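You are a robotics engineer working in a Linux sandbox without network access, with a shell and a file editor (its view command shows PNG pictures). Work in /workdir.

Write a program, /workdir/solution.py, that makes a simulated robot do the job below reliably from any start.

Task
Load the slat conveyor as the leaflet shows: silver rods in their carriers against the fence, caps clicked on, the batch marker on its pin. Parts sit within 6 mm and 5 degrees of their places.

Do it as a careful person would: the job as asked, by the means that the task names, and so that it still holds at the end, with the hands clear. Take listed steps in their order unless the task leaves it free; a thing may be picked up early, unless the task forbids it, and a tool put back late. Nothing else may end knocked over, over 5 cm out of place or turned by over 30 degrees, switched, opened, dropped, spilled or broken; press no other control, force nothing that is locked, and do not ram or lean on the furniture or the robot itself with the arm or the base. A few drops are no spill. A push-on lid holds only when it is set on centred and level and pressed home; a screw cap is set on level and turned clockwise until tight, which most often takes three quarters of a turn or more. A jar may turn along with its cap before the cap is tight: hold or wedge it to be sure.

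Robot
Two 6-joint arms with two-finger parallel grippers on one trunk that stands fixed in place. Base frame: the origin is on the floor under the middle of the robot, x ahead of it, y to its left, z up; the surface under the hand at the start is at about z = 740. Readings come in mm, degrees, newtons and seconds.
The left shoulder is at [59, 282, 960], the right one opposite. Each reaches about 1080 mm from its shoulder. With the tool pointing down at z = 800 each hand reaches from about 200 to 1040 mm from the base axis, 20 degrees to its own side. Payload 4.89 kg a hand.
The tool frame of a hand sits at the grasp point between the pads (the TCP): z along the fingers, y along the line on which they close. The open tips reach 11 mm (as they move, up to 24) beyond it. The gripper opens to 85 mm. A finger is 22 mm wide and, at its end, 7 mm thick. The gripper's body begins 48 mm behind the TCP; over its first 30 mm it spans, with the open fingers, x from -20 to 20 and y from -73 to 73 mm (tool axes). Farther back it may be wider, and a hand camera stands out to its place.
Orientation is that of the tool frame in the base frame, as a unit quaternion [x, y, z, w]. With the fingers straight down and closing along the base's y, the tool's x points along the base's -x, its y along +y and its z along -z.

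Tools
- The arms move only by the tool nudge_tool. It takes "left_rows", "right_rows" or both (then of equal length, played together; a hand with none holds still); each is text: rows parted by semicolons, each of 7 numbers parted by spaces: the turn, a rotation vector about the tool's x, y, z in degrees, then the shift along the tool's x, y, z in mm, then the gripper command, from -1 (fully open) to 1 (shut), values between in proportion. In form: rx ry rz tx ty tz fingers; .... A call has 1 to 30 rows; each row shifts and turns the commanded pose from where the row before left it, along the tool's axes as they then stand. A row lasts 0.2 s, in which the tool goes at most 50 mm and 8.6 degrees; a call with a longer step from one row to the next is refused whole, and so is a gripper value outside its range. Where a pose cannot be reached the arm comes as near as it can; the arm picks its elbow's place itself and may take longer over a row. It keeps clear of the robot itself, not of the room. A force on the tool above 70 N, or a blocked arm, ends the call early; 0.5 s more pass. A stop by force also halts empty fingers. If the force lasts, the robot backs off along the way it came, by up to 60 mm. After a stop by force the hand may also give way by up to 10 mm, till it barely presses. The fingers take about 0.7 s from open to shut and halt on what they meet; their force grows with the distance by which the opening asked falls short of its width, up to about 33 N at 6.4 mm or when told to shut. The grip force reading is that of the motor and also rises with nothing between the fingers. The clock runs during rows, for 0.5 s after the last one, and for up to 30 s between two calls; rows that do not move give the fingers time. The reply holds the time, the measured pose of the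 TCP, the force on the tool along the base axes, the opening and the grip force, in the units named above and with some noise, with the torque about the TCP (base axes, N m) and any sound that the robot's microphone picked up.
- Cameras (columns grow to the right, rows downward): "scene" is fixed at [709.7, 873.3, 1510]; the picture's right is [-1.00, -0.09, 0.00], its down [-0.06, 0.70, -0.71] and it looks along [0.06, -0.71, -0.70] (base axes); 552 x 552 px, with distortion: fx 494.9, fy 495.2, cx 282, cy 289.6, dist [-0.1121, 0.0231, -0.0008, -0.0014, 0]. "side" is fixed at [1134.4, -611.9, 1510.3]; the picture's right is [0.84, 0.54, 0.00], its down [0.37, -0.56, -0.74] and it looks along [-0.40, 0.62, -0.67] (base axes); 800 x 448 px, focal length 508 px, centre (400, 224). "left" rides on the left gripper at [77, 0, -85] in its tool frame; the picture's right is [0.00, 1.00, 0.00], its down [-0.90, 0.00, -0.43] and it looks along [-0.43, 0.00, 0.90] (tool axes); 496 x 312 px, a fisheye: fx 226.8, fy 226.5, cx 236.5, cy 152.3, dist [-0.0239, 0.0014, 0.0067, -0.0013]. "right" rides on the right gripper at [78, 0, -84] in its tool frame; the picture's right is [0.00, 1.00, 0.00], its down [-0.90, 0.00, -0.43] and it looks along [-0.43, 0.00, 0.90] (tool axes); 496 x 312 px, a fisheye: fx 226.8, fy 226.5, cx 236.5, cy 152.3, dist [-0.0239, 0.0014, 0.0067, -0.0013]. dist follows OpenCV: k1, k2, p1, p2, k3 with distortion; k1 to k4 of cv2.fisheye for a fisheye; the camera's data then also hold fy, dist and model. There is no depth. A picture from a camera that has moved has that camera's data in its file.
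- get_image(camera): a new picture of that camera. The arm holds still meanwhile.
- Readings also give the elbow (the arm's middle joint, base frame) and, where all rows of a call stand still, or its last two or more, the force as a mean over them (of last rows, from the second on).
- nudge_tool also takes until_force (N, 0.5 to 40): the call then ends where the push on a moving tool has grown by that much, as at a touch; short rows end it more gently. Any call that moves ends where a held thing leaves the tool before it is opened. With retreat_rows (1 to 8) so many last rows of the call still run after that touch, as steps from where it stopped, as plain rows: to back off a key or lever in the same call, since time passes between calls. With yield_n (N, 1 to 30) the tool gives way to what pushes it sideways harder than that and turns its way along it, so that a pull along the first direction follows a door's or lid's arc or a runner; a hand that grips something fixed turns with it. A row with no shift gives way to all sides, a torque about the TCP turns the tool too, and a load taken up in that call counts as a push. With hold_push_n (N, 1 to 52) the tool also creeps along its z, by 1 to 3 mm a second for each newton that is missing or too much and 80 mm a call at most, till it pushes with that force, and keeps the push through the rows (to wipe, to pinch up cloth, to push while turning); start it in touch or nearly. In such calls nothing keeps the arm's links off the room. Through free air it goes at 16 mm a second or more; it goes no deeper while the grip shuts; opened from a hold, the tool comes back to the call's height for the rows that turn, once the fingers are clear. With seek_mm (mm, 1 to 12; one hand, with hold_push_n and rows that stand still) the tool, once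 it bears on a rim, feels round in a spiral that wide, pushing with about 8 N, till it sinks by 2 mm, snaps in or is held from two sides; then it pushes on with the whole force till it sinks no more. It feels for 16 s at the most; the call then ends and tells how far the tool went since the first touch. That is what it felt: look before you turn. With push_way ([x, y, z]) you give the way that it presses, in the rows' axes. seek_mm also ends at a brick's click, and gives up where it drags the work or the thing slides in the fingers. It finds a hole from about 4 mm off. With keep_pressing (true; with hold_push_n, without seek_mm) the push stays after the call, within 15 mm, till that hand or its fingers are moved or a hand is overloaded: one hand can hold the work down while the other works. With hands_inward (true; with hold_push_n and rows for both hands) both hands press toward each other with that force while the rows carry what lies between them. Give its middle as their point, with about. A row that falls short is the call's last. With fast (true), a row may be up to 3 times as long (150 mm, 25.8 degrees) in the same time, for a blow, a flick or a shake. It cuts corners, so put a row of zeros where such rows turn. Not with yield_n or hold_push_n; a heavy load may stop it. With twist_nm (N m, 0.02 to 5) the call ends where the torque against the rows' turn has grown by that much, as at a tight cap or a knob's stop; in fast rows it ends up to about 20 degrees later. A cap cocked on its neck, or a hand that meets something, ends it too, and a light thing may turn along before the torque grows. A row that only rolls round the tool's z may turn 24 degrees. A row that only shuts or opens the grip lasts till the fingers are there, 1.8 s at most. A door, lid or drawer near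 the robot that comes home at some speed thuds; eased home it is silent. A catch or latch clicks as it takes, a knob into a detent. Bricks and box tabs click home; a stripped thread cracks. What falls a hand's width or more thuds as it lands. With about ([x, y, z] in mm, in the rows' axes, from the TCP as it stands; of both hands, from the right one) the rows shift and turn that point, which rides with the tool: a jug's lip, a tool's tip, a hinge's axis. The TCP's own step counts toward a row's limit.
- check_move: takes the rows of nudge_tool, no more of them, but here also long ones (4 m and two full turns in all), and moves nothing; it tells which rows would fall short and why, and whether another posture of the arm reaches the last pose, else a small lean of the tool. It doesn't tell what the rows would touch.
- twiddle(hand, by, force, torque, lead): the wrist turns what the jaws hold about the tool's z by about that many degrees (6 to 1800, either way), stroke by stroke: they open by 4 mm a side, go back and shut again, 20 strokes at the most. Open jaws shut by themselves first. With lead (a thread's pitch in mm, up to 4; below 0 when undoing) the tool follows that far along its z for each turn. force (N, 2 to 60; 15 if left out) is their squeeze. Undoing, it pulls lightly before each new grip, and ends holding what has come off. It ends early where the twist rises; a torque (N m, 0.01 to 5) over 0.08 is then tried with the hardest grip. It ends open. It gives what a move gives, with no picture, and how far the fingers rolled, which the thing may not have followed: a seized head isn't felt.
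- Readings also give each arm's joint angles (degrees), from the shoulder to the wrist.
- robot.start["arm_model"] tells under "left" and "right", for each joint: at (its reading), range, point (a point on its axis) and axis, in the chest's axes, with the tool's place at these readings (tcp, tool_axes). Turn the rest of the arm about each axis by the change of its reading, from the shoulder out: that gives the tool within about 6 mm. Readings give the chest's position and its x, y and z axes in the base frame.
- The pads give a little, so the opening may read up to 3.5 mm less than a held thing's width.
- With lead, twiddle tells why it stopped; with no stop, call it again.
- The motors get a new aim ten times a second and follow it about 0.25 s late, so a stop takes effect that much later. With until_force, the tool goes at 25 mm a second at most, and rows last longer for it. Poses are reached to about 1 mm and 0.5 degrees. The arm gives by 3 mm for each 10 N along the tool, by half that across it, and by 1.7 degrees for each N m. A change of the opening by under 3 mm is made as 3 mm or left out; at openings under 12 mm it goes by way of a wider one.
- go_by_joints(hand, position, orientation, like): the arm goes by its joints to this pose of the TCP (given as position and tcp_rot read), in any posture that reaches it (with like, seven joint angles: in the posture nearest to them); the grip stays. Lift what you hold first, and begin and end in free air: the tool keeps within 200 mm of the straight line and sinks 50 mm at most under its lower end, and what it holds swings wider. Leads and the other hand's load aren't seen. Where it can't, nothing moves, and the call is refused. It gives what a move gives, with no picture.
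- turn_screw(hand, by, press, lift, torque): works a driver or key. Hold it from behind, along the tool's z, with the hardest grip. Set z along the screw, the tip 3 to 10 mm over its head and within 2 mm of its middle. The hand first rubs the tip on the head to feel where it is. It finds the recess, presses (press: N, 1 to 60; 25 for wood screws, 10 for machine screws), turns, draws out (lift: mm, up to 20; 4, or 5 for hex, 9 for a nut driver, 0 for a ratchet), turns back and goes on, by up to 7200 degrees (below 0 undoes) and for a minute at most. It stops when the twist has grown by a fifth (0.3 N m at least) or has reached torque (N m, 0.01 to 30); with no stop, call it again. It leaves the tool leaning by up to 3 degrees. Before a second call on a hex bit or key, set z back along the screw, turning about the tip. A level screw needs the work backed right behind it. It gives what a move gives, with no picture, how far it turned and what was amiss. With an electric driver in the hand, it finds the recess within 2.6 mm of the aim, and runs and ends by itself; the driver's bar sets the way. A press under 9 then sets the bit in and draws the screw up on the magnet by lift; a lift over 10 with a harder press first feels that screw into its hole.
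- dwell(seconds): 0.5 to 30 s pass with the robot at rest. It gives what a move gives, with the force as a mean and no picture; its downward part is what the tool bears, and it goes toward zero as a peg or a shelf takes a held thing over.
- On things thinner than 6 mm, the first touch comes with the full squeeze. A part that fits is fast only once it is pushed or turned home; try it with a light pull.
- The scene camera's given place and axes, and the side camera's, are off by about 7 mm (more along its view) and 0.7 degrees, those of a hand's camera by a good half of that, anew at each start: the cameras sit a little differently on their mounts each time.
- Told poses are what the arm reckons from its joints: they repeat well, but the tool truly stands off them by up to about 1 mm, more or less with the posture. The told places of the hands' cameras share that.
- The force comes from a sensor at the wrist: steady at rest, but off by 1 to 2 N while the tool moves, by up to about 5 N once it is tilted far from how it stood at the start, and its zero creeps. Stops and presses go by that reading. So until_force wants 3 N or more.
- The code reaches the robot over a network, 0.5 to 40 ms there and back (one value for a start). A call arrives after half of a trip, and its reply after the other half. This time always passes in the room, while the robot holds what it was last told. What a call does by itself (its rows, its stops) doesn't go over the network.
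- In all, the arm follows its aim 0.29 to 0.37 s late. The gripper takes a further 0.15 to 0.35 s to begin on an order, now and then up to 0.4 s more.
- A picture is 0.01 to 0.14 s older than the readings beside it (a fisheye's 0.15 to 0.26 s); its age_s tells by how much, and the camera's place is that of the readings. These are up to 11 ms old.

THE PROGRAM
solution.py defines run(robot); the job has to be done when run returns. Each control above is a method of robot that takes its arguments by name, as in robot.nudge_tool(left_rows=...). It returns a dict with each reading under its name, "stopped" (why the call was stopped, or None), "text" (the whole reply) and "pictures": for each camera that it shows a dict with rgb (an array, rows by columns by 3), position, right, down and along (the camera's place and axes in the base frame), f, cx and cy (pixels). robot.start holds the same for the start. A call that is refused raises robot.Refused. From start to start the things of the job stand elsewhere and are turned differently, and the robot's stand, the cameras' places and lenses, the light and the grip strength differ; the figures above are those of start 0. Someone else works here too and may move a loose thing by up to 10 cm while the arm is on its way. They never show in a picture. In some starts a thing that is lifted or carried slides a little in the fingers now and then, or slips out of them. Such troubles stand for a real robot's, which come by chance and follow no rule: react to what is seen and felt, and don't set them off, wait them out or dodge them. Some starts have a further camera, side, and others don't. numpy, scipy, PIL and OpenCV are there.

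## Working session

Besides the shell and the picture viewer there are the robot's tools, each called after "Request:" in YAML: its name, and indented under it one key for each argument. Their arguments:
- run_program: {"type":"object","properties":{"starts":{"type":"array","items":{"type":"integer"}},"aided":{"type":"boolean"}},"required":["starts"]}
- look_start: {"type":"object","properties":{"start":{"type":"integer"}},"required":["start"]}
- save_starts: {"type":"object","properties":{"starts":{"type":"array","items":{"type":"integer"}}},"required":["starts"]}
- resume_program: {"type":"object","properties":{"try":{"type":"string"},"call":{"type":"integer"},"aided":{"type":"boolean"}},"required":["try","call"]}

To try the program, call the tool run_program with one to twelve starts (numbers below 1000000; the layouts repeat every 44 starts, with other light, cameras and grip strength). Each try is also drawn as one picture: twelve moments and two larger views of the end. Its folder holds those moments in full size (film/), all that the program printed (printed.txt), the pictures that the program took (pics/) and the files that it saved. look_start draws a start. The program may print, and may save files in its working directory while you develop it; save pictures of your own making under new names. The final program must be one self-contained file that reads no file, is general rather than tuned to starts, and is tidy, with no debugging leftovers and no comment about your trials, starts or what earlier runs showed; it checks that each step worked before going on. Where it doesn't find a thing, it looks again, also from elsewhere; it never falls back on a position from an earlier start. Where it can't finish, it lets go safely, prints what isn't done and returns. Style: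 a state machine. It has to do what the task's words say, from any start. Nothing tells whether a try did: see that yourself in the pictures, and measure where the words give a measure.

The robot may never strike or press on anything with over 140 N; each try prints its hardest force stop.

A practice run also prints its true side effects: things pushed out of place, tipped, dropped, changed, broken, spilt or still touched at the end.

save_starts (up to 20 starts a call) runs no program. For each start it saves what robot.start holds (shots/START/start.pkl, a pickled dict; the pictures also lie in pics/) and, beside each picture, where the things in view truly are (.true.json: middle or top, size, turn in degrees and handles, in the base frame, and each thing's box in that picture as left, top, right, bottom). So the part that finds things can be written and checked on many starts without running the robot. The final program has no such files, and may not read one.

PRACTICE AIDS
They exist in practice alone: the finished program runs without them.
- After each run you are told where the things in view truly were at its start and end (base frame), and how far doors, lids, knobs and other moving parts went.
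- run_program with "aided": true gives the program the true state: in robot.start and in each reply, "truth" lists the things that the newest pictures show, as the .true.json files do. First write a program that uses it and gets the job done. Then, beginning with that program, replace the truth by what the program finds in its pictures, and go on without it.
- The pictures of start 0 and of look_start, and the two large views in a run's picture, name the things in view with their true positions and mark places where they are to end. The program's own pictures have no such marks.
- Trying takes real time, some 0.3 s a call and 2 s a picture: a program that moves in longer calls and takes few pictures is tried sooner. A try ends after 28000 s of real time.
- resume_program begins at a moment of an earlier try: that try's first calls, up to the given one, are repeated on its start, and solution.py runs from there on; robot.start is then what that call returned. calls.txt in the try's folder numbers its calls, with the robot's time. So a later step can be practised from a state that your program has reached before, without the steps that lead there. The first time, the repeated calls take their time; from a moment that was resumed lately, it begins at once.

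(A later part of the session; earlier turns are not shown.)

Request:
run_program:
  starts: [476,477,478,479,480,481,482,483,484,485,486,487]

```text
start 476: the program ran to its end; ended at 715 s after 403 calls; force stops 0; side effects: none; picture: runs/034_start476/film.png
truly, at the start (base frame, mm): medium silver rod middle [672.0, -326.0, 752.0], turned -87.0 degrees; thin silver rod middle [718.0, 482.0, 750.0], turned -103.0 degrees; thick silver rod middle [596.0, 294.0, 756.0], turned 89.0 degrees; thin silver rod middle [613.0, -243.0, 750.0], turned 72.0 degrees; medium silver rod middle [628.0, 367.0, 752.0], turned -92.0 degrees; thick silver rod middle [645.0, -405.0, 756.0], turned 77.0 degrees; thin silver rod middle [626.0, 192.0, 750.0], turned -86.0 degrees; batch marker middle [871.0, 352.0, 771.0], turned 60.0 degrees; blue rod cap middle [561.0, 41.0, 749.0], turned -6.0 degrees; red rod cap middle [667.0, 46.0, 749.0], turned 63.0 degrees; yellow rod cap middle [612.0, -45.0, 749.0], turned 13.0 degrees; red rod cap middle [514.0, 242.0, 749.0], turned 109.0 degrees; blue rod cap middle [562.0, -100.0, 749.0], turned -68.0 degrees; yellow rod cap middle [599.0, 107.0, 749.0], turned -64.0 degrees; red rod cap middle [512.0, -41.0, 749.0], turned 175.0 degrees
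truly, at the end (base frame, mm): medium silver rod middle [776.0, -87.0, 843.0], turned -90.0 degrees; thin silver rod middle [776.0, 87.0, 841.0], turned -90.0 degrees; thick silver rod middle [776.0, 29.0, 847.0], turned -90.0 degrees; thin silver rod middle [776.0, -204.0, 841.0], turned -90.0 degrees; medium silver rod middle [776.0, 145.0, 843.0], turned -90.0 degrees; thick silver rod middle [776.0, -145.0, 847.0], turned -90.0 degrees; thin silver rod middle [776.0, -29.0, 841.0], turned -90.0 degrees; batch marker middle [808.0, 204.0, 846.0], turned 60.0 degrees; blue rod cap middle [693.0, 145.0, 843.0], turned -90.0 degrees; red rod cap middle [693.0, -204.0, 841.0], turned -90.0 degrees; yellow rod cap middle [693.0, -145.0, 847.0], turned 90.0 degrees; red rod cap middle [693.0, 87.0, 841.0], turned 90.0 degrees; blue rod cap middle [693.0, -87.0, 843.0], turned -90.0 degrees; yellow rod cap middle [693.0, 29.0, 847.0], turned -90.0 degrees; red rod cap middle [693.0, -29.0, 841.0], turned 90.0 degrees

start 477: the program ran to its end; ended at 826 s after 450 calls; force stops 0; side effects: none; picture: runs/034_start477/film.png
truly, at the start (base frame, mm): medium silver rod middle [622.0, -202.0, 752.0], turned -87.0 degrees; thin silver rod middle [702.0, 587.0, 750.0], turned -80.0 degrees; thick silver rod middle [621.0, 457.0, 756.0], turned 92.0 degrees; thin silver rod middle [653.0, -148.0, 750.0], turned 83.0 degrees; medium silver rod middle [636.0, 518.0, 752.0], turned -96.0 degrees; thick silver rod middle [654.0, -301.0, 756.0], turned 64.0 degrees; thin silver rod middle [605.0, 334.0, 750.0], turned -99.0 degrees; batch marker middle [977.0, 490.0, 771.0], turned -73.0 degrees; blue rod cap middle [528.0, 241.0, 749.0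], turned -32.0 degrees; red rod cap middle [623.0, -4.0, 749.0], turned 31.0 degrees; yellow rod cap middle [519.0, -110.0, 749.0], turned 33.0 degrees; red rod cap middle [668.0, 229.0, 749.0], turned -102.0 degrees; blue rod cap middle [704.0, -73.0, 749.0], turned -140.0 degrees; yellow rod cap middle [714.0, 156.0, 749.0], turned 123.0 degrees; red rod cap middle [578.0, 154.0, 749.0], turned -114.0 degrees
truly, at the end (base frame, mm): medium silver rod middle [776.0, 63.0, 843.0], turned -90.0 degrees; thin silver rod middle [776.0, 237.0, 841.0], turned -90.0 degrees; thick silver rod middle [776.0, 178.0, 847.0], turned -90.0 degrees; thin silver rod middle [776.0, -53.0, 841.0], turned -90.0 degrees; medium silver rod middle [776.0, 294.0, 843.0], turned -90.0 degrees; thick silver rod middle [776.0, 5.0, 847.0], turned -90.0 degrees; thin silver rod middle [776.0, 121.0, 841.0], turned -90.0 degrees; batch marker middle [808.0, 353.0, 846.0], turned -73.0 degrees; blue rod cap middle [693.0, 294.0, 843.0], turned -90.0 degrees; red rod cap middle [693.0, -54.0, 841.0], turned 90.0 degrees; yellow rod cap middle [693.0, 5.0, 847.0], turned 90.0 degrees; red rod cap middle [693.0, 121.0, 841.0], turned 90.0 degrees; blue rod cap middle [693.0, 63.0, 843.0], turned 90.0 degrees; yellow rod cap middle [693.0, 178.0, 847.0], turned 90.0 degrees; red rod cap middle [693.0, 237.0, 841.0], turned -90.0 degrees

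start 478: the program ran to its end; ended at 800 s after 448 calls; force stops 0; side effects: none; picture: runs/034_start478/film.png
truly, at the start (base frame, mm): medium silver rod middle [778.0, -392.0, 752.0], turned -95.0 degrees; thin silver rod middle [776.0, 386.0, 750.0], turned -90.0 degrees; thick silver rod middle [701.0, 273.0, 756.0], turned 92.0 degrees; thin silver rod middle [648.0, -325.0, 750.0], turned 87.0 degrees; medium silver rod middle [692.0, 336.0, 752.0], turned -94.0 degrees; thick silver rod middle [704.0, -489.0, 756.0], turned 105.0 degrees; thin silver rod middle [657.0, 186.0, 750.0], turned -74.0 degrees; batch marker middle [895.0, 332.0, 771.0], turned -117.0 degrees; blue rod cap middle [631.0, 41.0, 749.0], turned 13.0 degrees; red rod cap middle [593.0, -210.0, 749.0], turned -109.0 degrees; yellow rod cap middle [757.0, -138.0, 749.0], turned 73.0 degrees; red rod cap middle [606.0, 88.0, 749.0], turned -131.0 degrees; blue rod cap middle [654.0, -126.0, 749.0], turned -62.0 degrees; yellow rod cap middle [571.0, 24.0, 749.0], turned -109.0 degrees; red rod cap middle [691.0, -61.0, 749.0], turned 104.0 degrees
truly, at the end (base frame, mm): medium silver rod middle [826.0, -137.0, 843.0], turned -90.0 degrees; thin silver rod middle [826.0, 37.0, 841.0], turned -90.0 degrees; thick silver rod middle [826.0, -21.0, 847.0], turned -90.0 degrees; thin silver rod middle [826.0, -252.0, 841.0], turned -90.0 degrees; medium silver rod middle [826.0, 95.0, 843.0], turned -90.0 degrees; thick silver rod middle [826.0, -195.0, 847.0], turned -90.0 degrees; thin silver rod middle [826.0, -79.0, 841.0], turned -90.0 degrees; batch marker middle [858.0, 153.0, 846.0], turned -117.0 degrees; blue rod cap middle [743.0, 94.0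, 843.0], turned 90.0 degrees; red rod cap middle [742.0, -80.0, 841.0], turned -90.0 degrees; yellow rod cap middle [743.0, -195.0, 847.0], turned -90.0 degrees; red rod cap middle [743.0, 37.0, 841.0], turned -90.0 degrees; blue rod cap middle [743.0, -136.0, 843.0], turned 90.0 degrees; yellow rod cap middle [743.0, -21.0, 847.0], turned -90.0 degrees; red rod cap middle [743.0, -253.0, 841.0], turned -90.0 degrees

start 479: the program ran to its end; ended at 863 s after 474 calls; force stops 0; side effects: none; picture: runs/034_start479/film.png
truly, at the start (base frame, mm): medium silver rod middle [771.0, -401.0, 752.0], turned -94.0 degrees; thin silver rod middle [716.0, 493.0, 750.0], turned -62.0 degrees; thick silver rod middle [708.0, 303.0, 756.0], turned 86.0 degrees; thin silver rod middle [707.0, -338.0, 750.0], turned 91.0 degrees; medium silver rod middle [671.0, 371.0, 752.0], turned -98.0 degrees; thick silver rod middle [791.0, -484.0, 756.0], turned 89.0 degrees; thin silver rod middle [688.0, 217.0, 750.0], turned -95.0 degrees; batch marker middle [833.0, 283.0, 771.0], turned 80.0 degrees; blue rod cap middle [612.0, 50.0, 749.0], turned 102.0 degrees; red rod cap middle [578.0, -92.0, 749.0], turned 89.0 degrees; yellow rod cap middle [649.0, -101.0, 749.0], turned -136.0 degrees; red rod cap middle [647.0, 165.0, 749.0], turned 109.0 degrees; blue rod cap middle [678.0, -213.0, 749.0], turned 97.0 degrees; yellow rod cap middle [680.0, 55.0, 749.0], turned -110.0 degrees; red rod cap middle [715.0, -88.0, 749.0], turned 16.0 degrees
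truly, at the end (base frame, mm): medium silver rod middle [826.0, -87.0, 843.0], turned -90.0 degrees; thin silver rod middle [826.0, 86.0, 841.0], turned -90.0 degrees; thick silver rod middle [826.0, 28.0, 847.0], turned -90.0 degrees; thin silver rod middle [826.0, -203.0, 841.0], turned -90.0 degrees; medium silver rod middle [826.0, 144.0, 843.0], turned -90.0 degrees; thick silver rod middle [826.0, -145.0, 847.0], turned -90.0 degrees; thin silver rod middle [826.0, -29.0, 841.0], turned -91.0 degrees; batch marker middle [858.0, 202.0, 846.0], turned -10.0 degrees; blue rod cap middle [743.0, 144.0, 843.0], turned 90.0 degrees; red rod cap middle [743.0, -28.0, 841.0], turned 89.0 degrees; yellow rod cap middle [743.0, -145.0, 847.0], turned -90.0 degrees; red rod cap middle [743.0, 86.0, 841.0], turned 90.0 degrees; blue rod cap middle [743.0, -87.0, 843.0], turned -90.0 degrees; yellow rod cap middle [743.0, 28.0, 847.0], turned 90.0 degrees; red rod cap middle [743.0, -203.0, 841.0], turned -90.0 degrees
grasp: the red cap is no longer where it was

start 480: the program ran to its end; ended at 788 s after 432 calls; force stops 0; side effects: none; picture: runs/034_start480/film.png
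truly, at the start (base frame, mm): medium silver rod middle [624.0, -394.0, 752.0], turned -97.0 degrees; thin silver rod middle [676.0, 475.0, 750.0], turned -107.0 degrees; thick silver rod middle [596.0, 302.0, 756.0], turned 90.0 degrees; thin silver rod middle [675.0, -316.0, 750.0], turned 83.0 degrees; medium silver rod middle [599.0, 369.0, 752.0], turned -82.0 degrees; thick silver rod middle [724.0, -472.0, 756.0], turned 86.0 degrees; thin silver rod middle [612.0, 253.0, 750.0], turned -88.0 degrees; batch marker middle [830.0, 319.0, 771.0], turned -98.0 degrees; blue rod cap middle [691.0, 48.0, 749.0], turned -9.0 degrees; red rod cap middle [601.0, -185.0, 749.0], turned -79.0 degrees; yellow rod cap middle [534.0, -203.0, 749.0], turned 53.0 degrees; red rod cap middle [556.0, 108.0, 749.0], turned 53.0 degrees; blue rod cap middle [620.0, -56.0, 749.0], turned -177.0 degrees; yellow rod cap middle [636.0, 160.0, 749.0], turned -76.0 degrees; red rod cap middle [542.0, -122.0, 749.0], turned -106.0 degrees
truly, at the end (base frame, mm): medium silver rod middle [776.0, -87.0, 843.0], turned -90.0 degrees; thin silver rod middle [776.0, 87.0, 841.0], turned -90.0 degrees; thick silver rod middle [776.0, 29.0, 847.0], turned -90.0 degrees; thin silver rod middle [776.0, -203.0, 841.0], turned -90.0 degrees; medium silver rod middle [776.0, 145.0, 843.0], turned -90.0 degrees; thick silver rod middle [776.0, -145.0, 847.0], turned -90.0 degrees; thin silver rod middle [776.0, -29.0, 841.0], turned -90.0 degrees; batch marker middle [808.0, 203.0, 846.0], turned -83.0 degrees; blue rod cap middle [693.0, 144.0, 843.0], turned -90.0 degrees; red rod cap middle [693.0, -203.0, 841.0], turned -90.0 degrees; yellow rod cap middle [693.0, -145.0, 847.0],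 turned 90.0 degrees; red rod cap middle [693.0, 87.0, 841.0], turned 90.0 degrees; blue rod cap middle [693.0, -87.0, 843.0], turned -90.0 degrees; yellow rod cap middle [693.0, 29.0, 847.0], turned 90.0 degrees; red rod cap middle [693.0, -28.0, 841.0], turned -90.0 degrees

start 481: the program ran to its end; ended at 857 s after 472 calls; force stops 0; side effects: none; picture: runs/034_start481/film.png
truly, at the start (base frame, mm): medium silver rod middle [724.0, -185.0, 752.0], turned -82.0 degrees; thin silver rod middle [742.0, 593.0, 750.0], turned -97.0 degrees; thick silver rod middle [743.0, 465.0, 756.0], turned 92.0 degrees; thin silver rod middle [760.0, -122.0, 750.0], turned 90.0 degrees; medium silver rod middle [750.0, 516.0, 752.0], turned -93.0 degrees; thick silver rod middle [773.0, -281.0, 756.0], turned 113.0 degrees; thin silver rod middle [738.0, 401.0, 750.0], turned -91.0 degrees; batch marker middle [998.0, 437.0, 771.0], turned 85.0 degrees; blue rod cap middle [642.0, 259.0, 749.0], turned 125.0 degrees; red rod cap middle [700.0, -31.0, 749.0], turned 79.0 degrees; yellow rod cap middle [795.0, -67.0, 749.0], turned 64.0 degrees; red rod cap middle [658.0, 311.0, 749.0], turned 137.0 degrees; blue rod cap middle [633.0, -33.0, 749.0], turned -151.0 degrees; yellow rod cap middle [807.0, 154.0, 749.0], turned 71.0 degrees; red rod cap middle [783.0, 21.0, 749.0], turned -107.0 degrees
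truly, at the end (base frame, mm): medium silver rod middle [876.0, 63.0, 843.0], turned -90.0 degrees; thin silver rod middle [876.0, 236.0, 841.0], turned -90.0 degrees; thick silver rod middle [876.0, 179.0, 847.0], turned -90.0 degrees; thin silver rod middle [876.0, -53.0, 841.0], turned -90.0 degrees; medium silver rod middle [876.0, 294.0, 843.0], turned -90.0 degrees; thick silver rod middle [876.0, 5.0, 847.0], turned -90.0 degrees; thin silver rod middle [876.0, 120.0, 841.0], turned -90.0 degrees; batch marker middle [908.0, 353.0, 846.0], turned 70.0 degrees; blue rod cap middle [793.0, 294.0, 843.0], turned 90.0 degrees; red rod cap middle [793.0, -52.0, 841.0], turned 89.0 degrees; yellow rod cap middle [792.0, 5.0, 847.0], turned -90.0 degrees; red rod cap middle [793.0, 236.0, 841.0], turned 90.0 degrees; blue rod cap middle [793.0, 63.0, 843.0], turned -90.0 degrees; yellow rod cap middle [793.0, 179.0, 847.0], turned -90.0 degrees; red rod cap middle [793.0, 120.0, 841.0], turned -90.0 degrees

start 482: the program ran to its end; ended at 954 s after 528 calls; force stops 0; side effects: none; picture: runs/034_start482/film.png
truly, at the start (base frame, mm): medium silver rod middle [808.0, -180.0, 752.0], turned -87.0 degrees; thin silver rod middle [842.0, 630.0, 750.0], turned -76.0 degrees; thick silver rod middle [762.0, 470.0, 756.0], turned 90.0 degrees; thin silver rod middle [775.0, -121.0, 750.0], turned 93.0 degrees; medium silver rod middle [777.0, 532.0, 752.0], turned -96.0 degrees; thick silver rod middle [805.0, -256.0, 756.0], turned 86.0 degrees; thin silver rod middle [775.0, 393.0, 750.0], turned -91.0 degrees; batch marker middle [848.0, 335.0, 771.0], turned -138.0 degrees; blue rod cap middle [687.0, 257.0, 749.0], turned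 -50.0 degrees; red rod cap middle [863.0, 196.0, 749.0], turned 31.0 degrees; yellow rod cap middle [777.0, -36.0, 749.0], turned -83.0 degrees; red rod cap middle [797.0, 329.0, 749.0], turned -149.0 degrees; blue rod cap middle [712.0, 23.0, 749.0], turned -162.0 degrees; yellow rod cap middle [759.0, 254.0, 749.0], turned -152.0 degrees; red rod cap middle [702.0, 85.0, 749.0], turned -67.0 degrees
truly, at the end (base frame, mm): medium silver rod middle [926.0, 62.0, 843.0], turned -90.0 degrees; thin silver rod middle [926.0, 237.0, 841.0], turned -90.0 degrees; thick silver rod middle [926.0, 180.0, 847.0], turned -90.0 degrees; thin silver rod middle [926.0, -54.0, 841.0], turned -90.0 degrees; medium silver rod middle [926.0, 295.0, 843.0], turned -90.0 degrees; thick silver rod middle [926.0, 5.0, 847.0], turned -90.0 degrees; thin silver rod middle [926.0, 120.0, 841.0], turned -90.0 degrees; batch marker middle [959.0, 353.0, 846.0], turned -103.0 degrees; blue rod cap middle [843.0, 294.0, 843.0], turned -90.0 degrees; red rod cap middle [843.0, -54.0, 841.0], turned -90.0 degrees; yellow rod cap middle [843.0, 5.0, 847.0], turned 90.0 degrees; red rod cap middle [843.0, 237.0, 841.0], turned 90.0 degrees; blue rod cap middle [843.0, 62.0, 843.0], turned -90.0 degrees; yellow rod cap middle [843.0, 180.0, 847.0], turned -90.0 degrees; red rod cap middle [843.0, 120.0, 841.0], turned -90.0 degrees
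grasp: the red cap is no longer where it was
grasp: a move ended early (stopped in row 8 (left hand): the held thing left the tool; the commanded pose is now the measured one)

start 483: the program ran to its end; ended at 815 s after 474 calls; force stops 0; side effects: none; picture: runs/034_start483/film.png
truly, at the start (base frame, mm): medium silver rod middle [790.0, -295.0, 752.0], turned -101.0 degrees; thin silver rod middle [740.0, 520.0, 750.0], turned -91.0 degrees; thick silver rod middle [710.0, 355.0, 756.0], turned 99.0 degrees; thin silver rod middle [774.0, -236.0, 750.0], turned 90.0 degrees; medium silver rod middle [715.0, 428.0, 752.0], turned -89.0 degrees; thick silver rod middle [748.0, -384.0, 756.0], turned 93.0 degrees; thin silver rod middle [755.0, 257.0, 750.0], turned -98.0 degrees; batch marker middle [861.0, 395.0, 771.0], turned 96.0 degrees; blue rod cap middle [788.0, 85.0, 749.0], turned 30.0 degrees; red rod cap middle [674.0, 124.0, 749.0], turned 87.0 degrees; yellow rod cap middle [733.0, -77.0, 749.0], turned -107.0 degrees; red rod cap middle [634.0, 90.0, 749.0], turned 15.0 degrees; blue rod cap middle [668.0, -60.0, 749.0], turned -140.0 degrees; yellow rod cap middle [727.0, 146.0, 749.0], turned 98.0 degrees; red rod cap middle [690.0, 77.0, 749.0], turned 129.0 degrees
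truly, at the end (base frame, mm): medium silver rod middle [876.0, -37.0, 843.0], turned -90.0 degrees; thin silver rod middle [876.0, 137.0, 841.0], turned -90.0 degrees; thick silver rod middle [876.0, 79.0, 847.0], turned -90.0 degrees; thin silver rod middle [876.0, -152.0, 841.0], turned -90.0 degrees; medium silver rod middle [876.0, 195.0, 843.0], turned -90.0 degrees; thick silver rod middle [876.0, -95.0, 847.0], turned -90.0 degrees; thin silver rod middle [876.0, 21.0, 841.0], turned -90.0 degrees; batch marker middle [908.0, 253.0, 846.0], turned 97.0 degrees; blue rod cap middle [793.0, 195.0, 843.0], turned 90.0 degrees; red rod cap middle [793.0, 20.0, 841.0], turned 90.0 degrees; yellow rod cap middle [793.0, -95.0, 847.0], turned 90.0 degrees; red rod cap middle [793.0, 136.0, 841.0], turned 90.0 degrees; blue rod cap middle [793.0, -37.0, 843.0], turned -90.0 degrees; yellow rod cap middle [793.0, 79.0, 847.0], turned -90.0 degrees; red rod cap middle [793.0, -152.0, 841.0], turned -90.0 degrees

start 484: the program ran to its end; ended at 756 s after 418 calls; force stops 0; side effects: none; picture: runs/034_start484/film.png
truly, at the start (base frame, mm): medium silver rod middle [720.0, -284.0, 752.0], turned -95.0 degrees; thin silver rod middle [711.0, 522.0, 750.0], turned -80.0 degrees; thick silver rod middle [736.0, 360.0, 756.0], turned 94.0 degrees; thin silver rod middle [788.0, -225.0, 750.0], turned 95.0 degrees; medium silver rod middle [754.0, 423.0, 752.0], turned -97.0 degrees; thick silver rod middle [764.0, -344.0, 756.0], turned 95.0 degrees; thin silver rod middle [715.0, 302.0, 750.0], turned -95.0 degrees; batch marker middle [889.0, 360.0, 771.0], turned -72.0 degrees; blue rod cap middle [734.0, 196.0, 749.0],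 turned 105.0 degrees; red rod cap middle [770.0, 3.0, 749.0], turned -161.0 degrees; yellow rod cap middle [684.0, -165.0, 749.0], turned 45.0 degrees; red rod cap middle [664.0, 209.0, 749.0], turned -9.0 degrees; blue rod cap middle [753.0, -133.0, 749.0], turned -115.0 degrees; yellow rod cap middle [715.0, 125.0, 749.0], turned 29.0 degrees; red rod cap middle [668.0, -36.0, 749.0], turned 85.0 degrees
truly, at the end (base frame, mm): medium silver rod middle [876.0, -37.0, 843.0], turned -90.0 degrees; thin silver rod middle [876.0, 137.0, 841.0], turned -90.0 degrees; thick silver rod middle [876.0, 79.0, 847.0], turned -90.0 degrees; thin silver rod middle [876.0, -153.0, 841.0], turned -90.0 degrees; medium silver rod middle [876.0, 195.0, 843.0], turned -90.0 degrees; thick silver rod middle [876.0, -95.0, 847.0], turned -90.0 degrees; thin silver rod middle [876.0, 21.0, 841.0], turned -90.0 degrees; batch marker middle [908.0, 253.0, 846.0], turned -28.0 degrees; blue rod cap middle [793.0, 194.0, 843.0], turned -90.0 degrees; red rod cap middle [793.0, -153.0, 841.0], turned 90.0 degrees; yellow rod cap middle [793.0, -95.0, 847.0], turned 90.0 degrees; red rod cap middle [793.0, 137.0, 841.0], turned -90.0 degrees; blue rod cap middle [793.0, -36.0, 843.0], turned 90.0 degrees; yellow rod cap middle [793.0, 78.0, 847.0], turned 90.0 degrees; red rod cap middle [793.0, 21.0, 841.0], turned 90.0 degrees

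start 485: the program ran to its end; ended at 735 s after 400 calls; force stops 0; side effects: none; picture: runs/034_start485/film.png
truly, at the start (base frame, mm): medium silver rod middle [786.0, -414.0, 752.0], turned -81.0 degrees; thin silver rod middle [819.0, 402.0, 750.0], turned -97.0 degrees; thick silver rod middle [746.0, 247.0, 756.0], turned 90.0 degrees; thin silver rod middle [755.0, -315.0, 750.0], turned 78.0 degrees; medium silver rod middle [831.0, 318.0, 752.0], turned -79.0 degrees; thick silver rod middle [808.0, -500.0, 756.0], turned 86.0 degrees; thin silver rod middle [786.0, 195.0, 750.0], turned -95.0 degrees; batch marker middle [1072.0, 359.0, 771.0], turned 174.0 degrees; blue rod cap middle [697.0, 97.0, 749.0], turned 79.0 degrees; red rod cap middle [696.0, -94.0, 749.0], turned -118.0 degrees; yellow rod cap middle [745.0, -244.0, 749.0], turned -49.0 degrees; red rod cap middle [774.0, 139.0, 749.0], turned 173.0 degrees; blue rod cap middle [767.0, -175.0, 749.0], turned -71.0 degrees; yellow rod cap middle [800.0, -100.0, 749.0], turned 6.0 degrees; red rod cap middle [755.0, 31.0, 749.0], turned 154.0 degrees
truly, at the end (base frame, mm): medium silver rod middle [926.0, -137.0, 843.0], turned -90.0 degrees; thin silver rod middle [926.0, 37.0, 841.0], turned -90.0 degrees; thick silver rod middle [926.0, -22.0, 847.0], turned -90.0 degrees; thin silver rod middle [926.0, -253.0, 841.0], turned -90.0 degrees; medium silver rod middle [926.0, 95.0, 843.0], turned -90.0 degrees; thick silver rod middle [926.0, -195.0, 847.0], turned -90.0 degrees; thin silver rod middle [926.0, -78.0, 841.0], turned -90.0 degrees; batch marker middle [958.0, 153.0, 846.0], turned 173.0 degrees; blue rod cap middle [843.0, 94.0, 843.0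], turned 90.0 degrees; red rod cap middle [843.0, -78.0, 841.0], turned -90.0 degrees; yellow rod cap middle [843.0, -195.0, 847.0], turned -90.0 degrees; red rod cap middle [843.0, 37.0, 841.0], turned 90.0 degrees; blue rod cap middle [843.0, -137.0, 843.0], turned 90.0 degrees; yellow rod cap middle [843.0, -22.0, 847.0], turned 90.0 degrees; red rod cap middle [843.0, -254.0, 841.0], turned -90.0 degrees

start 486: the program ran to its end; ended at 843 s after 461 calls; force stops 0; side effects: none; picture: runs/034_start486/film.png
truly, at the start (base frame, mm): medium silver rod middle [771.0, -229.0, 752.0], turned -92.0 degrees; thin silver rod middle [711.0, 571.0, 750.0], turned -84.0 degrees; thick silver rod middle [784.0, 400.0, 756.0], turned 95.0 degrees; thin silver rod middle [755.0, -149.0, 750.0], turned 105.0 degrees; medium silver rod middle [767.0, 472.0, 752.0], turned -82.0 degrees; thick silver rod middle [770.0, -290.0, 756.0], turned 86.0 degrees; thin silver rod middle [723.0, 334.0, 750.0], turned -93.0 degrees; batch marker middle [925.0, 433.0, 771.0], turned 152.0 degrees; blue rod cap middle [612.0, 267.0, 749.0], turned 64.0 degrees; red rod cap middle [704.0, 6.0, 749.0], turned -136.0 degrees; yellow rod cap middle [792.0, 36.0, 749.0], turned 30.0 degrees; red rod cap middle [785.0, 219.0, 749.0], turned 100.0 degrees; blue rod cap middle [723.0, -64.0, 749.0], turned 46.0 degrees; yellow rod cap middle [725.0, 240.0, 749.0], turned 87.0 degrees; red rod cap middle [705.0, 108.0, 749.0], turned -1.0 degrees
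truly, at the end (base frame, mm): medium silver rod middle [876.0, 13.0, 843.0], turned -90.0 degrees; thin silver rod middle [876.0, 187.0, 841.0], turned -90.0 degrees; thick silver rod middle [876.0, 129.0, 847.0], turned -90.0 degrees; thin silver rod middle [876.0, -103.0, 841.0], turned -90.0 degrees; medium silver rod middle [876.0, 244.0, 843.0], turned -90.0 degrees; thick silver rod middle [876.0, -44.0, 847.0], turned -90.0 degrees; thin silver rod middle [876.0, 71.0, 841.0], turned -90.0 degrees; batch marker middle [908.0, 303.0, 846.0], turned 152.0 degrees; blue rod cap middle [793.0, 244.0, 843.0], turned 90.0 degrees; red rod cap middle [793.0, -103.0, 841.0], turned -90.0 degrees; yellow rod cap middle [793.0, -44.0, 847.0], turned 89.0 degrees; red rod cap middle [793.0, 187.0, 841.0], turned -90.0 degrees; blue rod cap middle [793.0, 13.0, 843.0], turned 90.0 degrees; yellow rod cap middle [793.0, 129.0, 847.0], turned -90.0 degrees; red rod cap middle [793.0, 71.0, 841.0], turned 90.0 degrees

start 487: the program ran to its end; ended at 983 s after 507 calls; force stops 0; side effects: none; picture: runs/034_start487/film.png
truly, at the start (base frame, mm): medium silver rod middle [793.0, -351.0, 752.0], turned -96.0 degrees; thin silver rod middle [779.0, 494.0, 750.0], turned -108.0 degrees; thick silver rod middle [740.0, 315.0, 756.0], turned 91.0 degrees; thin silver rod middle [714.0, -260.0, 750.0], turned 80.0 degrees; medium silver rod middle [723.0, 374.0, 752.0], turned -87.0 degrees; thick silver rod middle [769.0, -452.0, 756.0], turned 124.0 degrees; thin silver rod middle [702.0, 253.0, 750.0], turned -97.0 degrees; batch marker middle [1032.0, 439.0, 771.0], turned 18.0 degrees; blue rod cap middle [796.0, 83.0, 749.0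], turned -13.0 degrees; red rod cap middle [754.0, -157.0, 749.0], turned 17.0 degrees; yellow rod cap middle [669.0, -136.0, 749.0], turned 95.0 degrees; red rod cap middle [741.0, 188.0, 749.0], turned 164.0 degrees; blue rod cap middle [749.0, -105.0, 749.0], turned -105.0 degrees; yellow rod cap middle [744.0, -28.0, 749.0], turned 70.0 degrees; red rod cap middle [812.0, 14.0, 749.0], turned -57.0 degrees
truly, at the end (base frame, mm): medium silver rod middle [876.0, -87.0, 843.0], turned -90.0 degrees; thin silver rod middle [876.0, 87.0, 841.0], turned -90.0 degrees; thick silver rod middle [876.0, 30.0, 847.0], turned -90.0 degrees; thin silver rod middle [876.0, -203.0, 841.0], turned -90.0 degrees; medium silver rod middle [876.0, 145.0, 843.0], turned -90.0 degrees; thick silver rod middle [876.0, -145.0, 847.0], turned -90.0 degrees; thin silver rod middle [876.0, -28.0, 841.0], turned -90.0 degrees; batch marker middle [908.0, 203.0, 846.0], turned 18.0 degrees; blue rod cap middle [793.0, -87.0, 843.0], turned 90.0 degrees; red rod cap middle [793.0, -203.0, 841.0], turned -90.0 degrees; yellow rod cap middle [793.0, 30.0, 847.0], turned 90.0 degrees; red rod cap middle [793.0, 86.0, 841.0], turned 90.0 degrees; blue rod cap middle [793.0, 145.0, 843.0], turned 90.0 degrees; yellow rod cap middle [793.0, -145.0, 847.0], turned -90.0 degrees; red rod cap middle [793.0, -29.0, 841.0], turned 90.0 degrees
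carry: a move ended early (stopped in row 12 (left hand): the held thing left the tool; the commanded pose is now the measured one)
```

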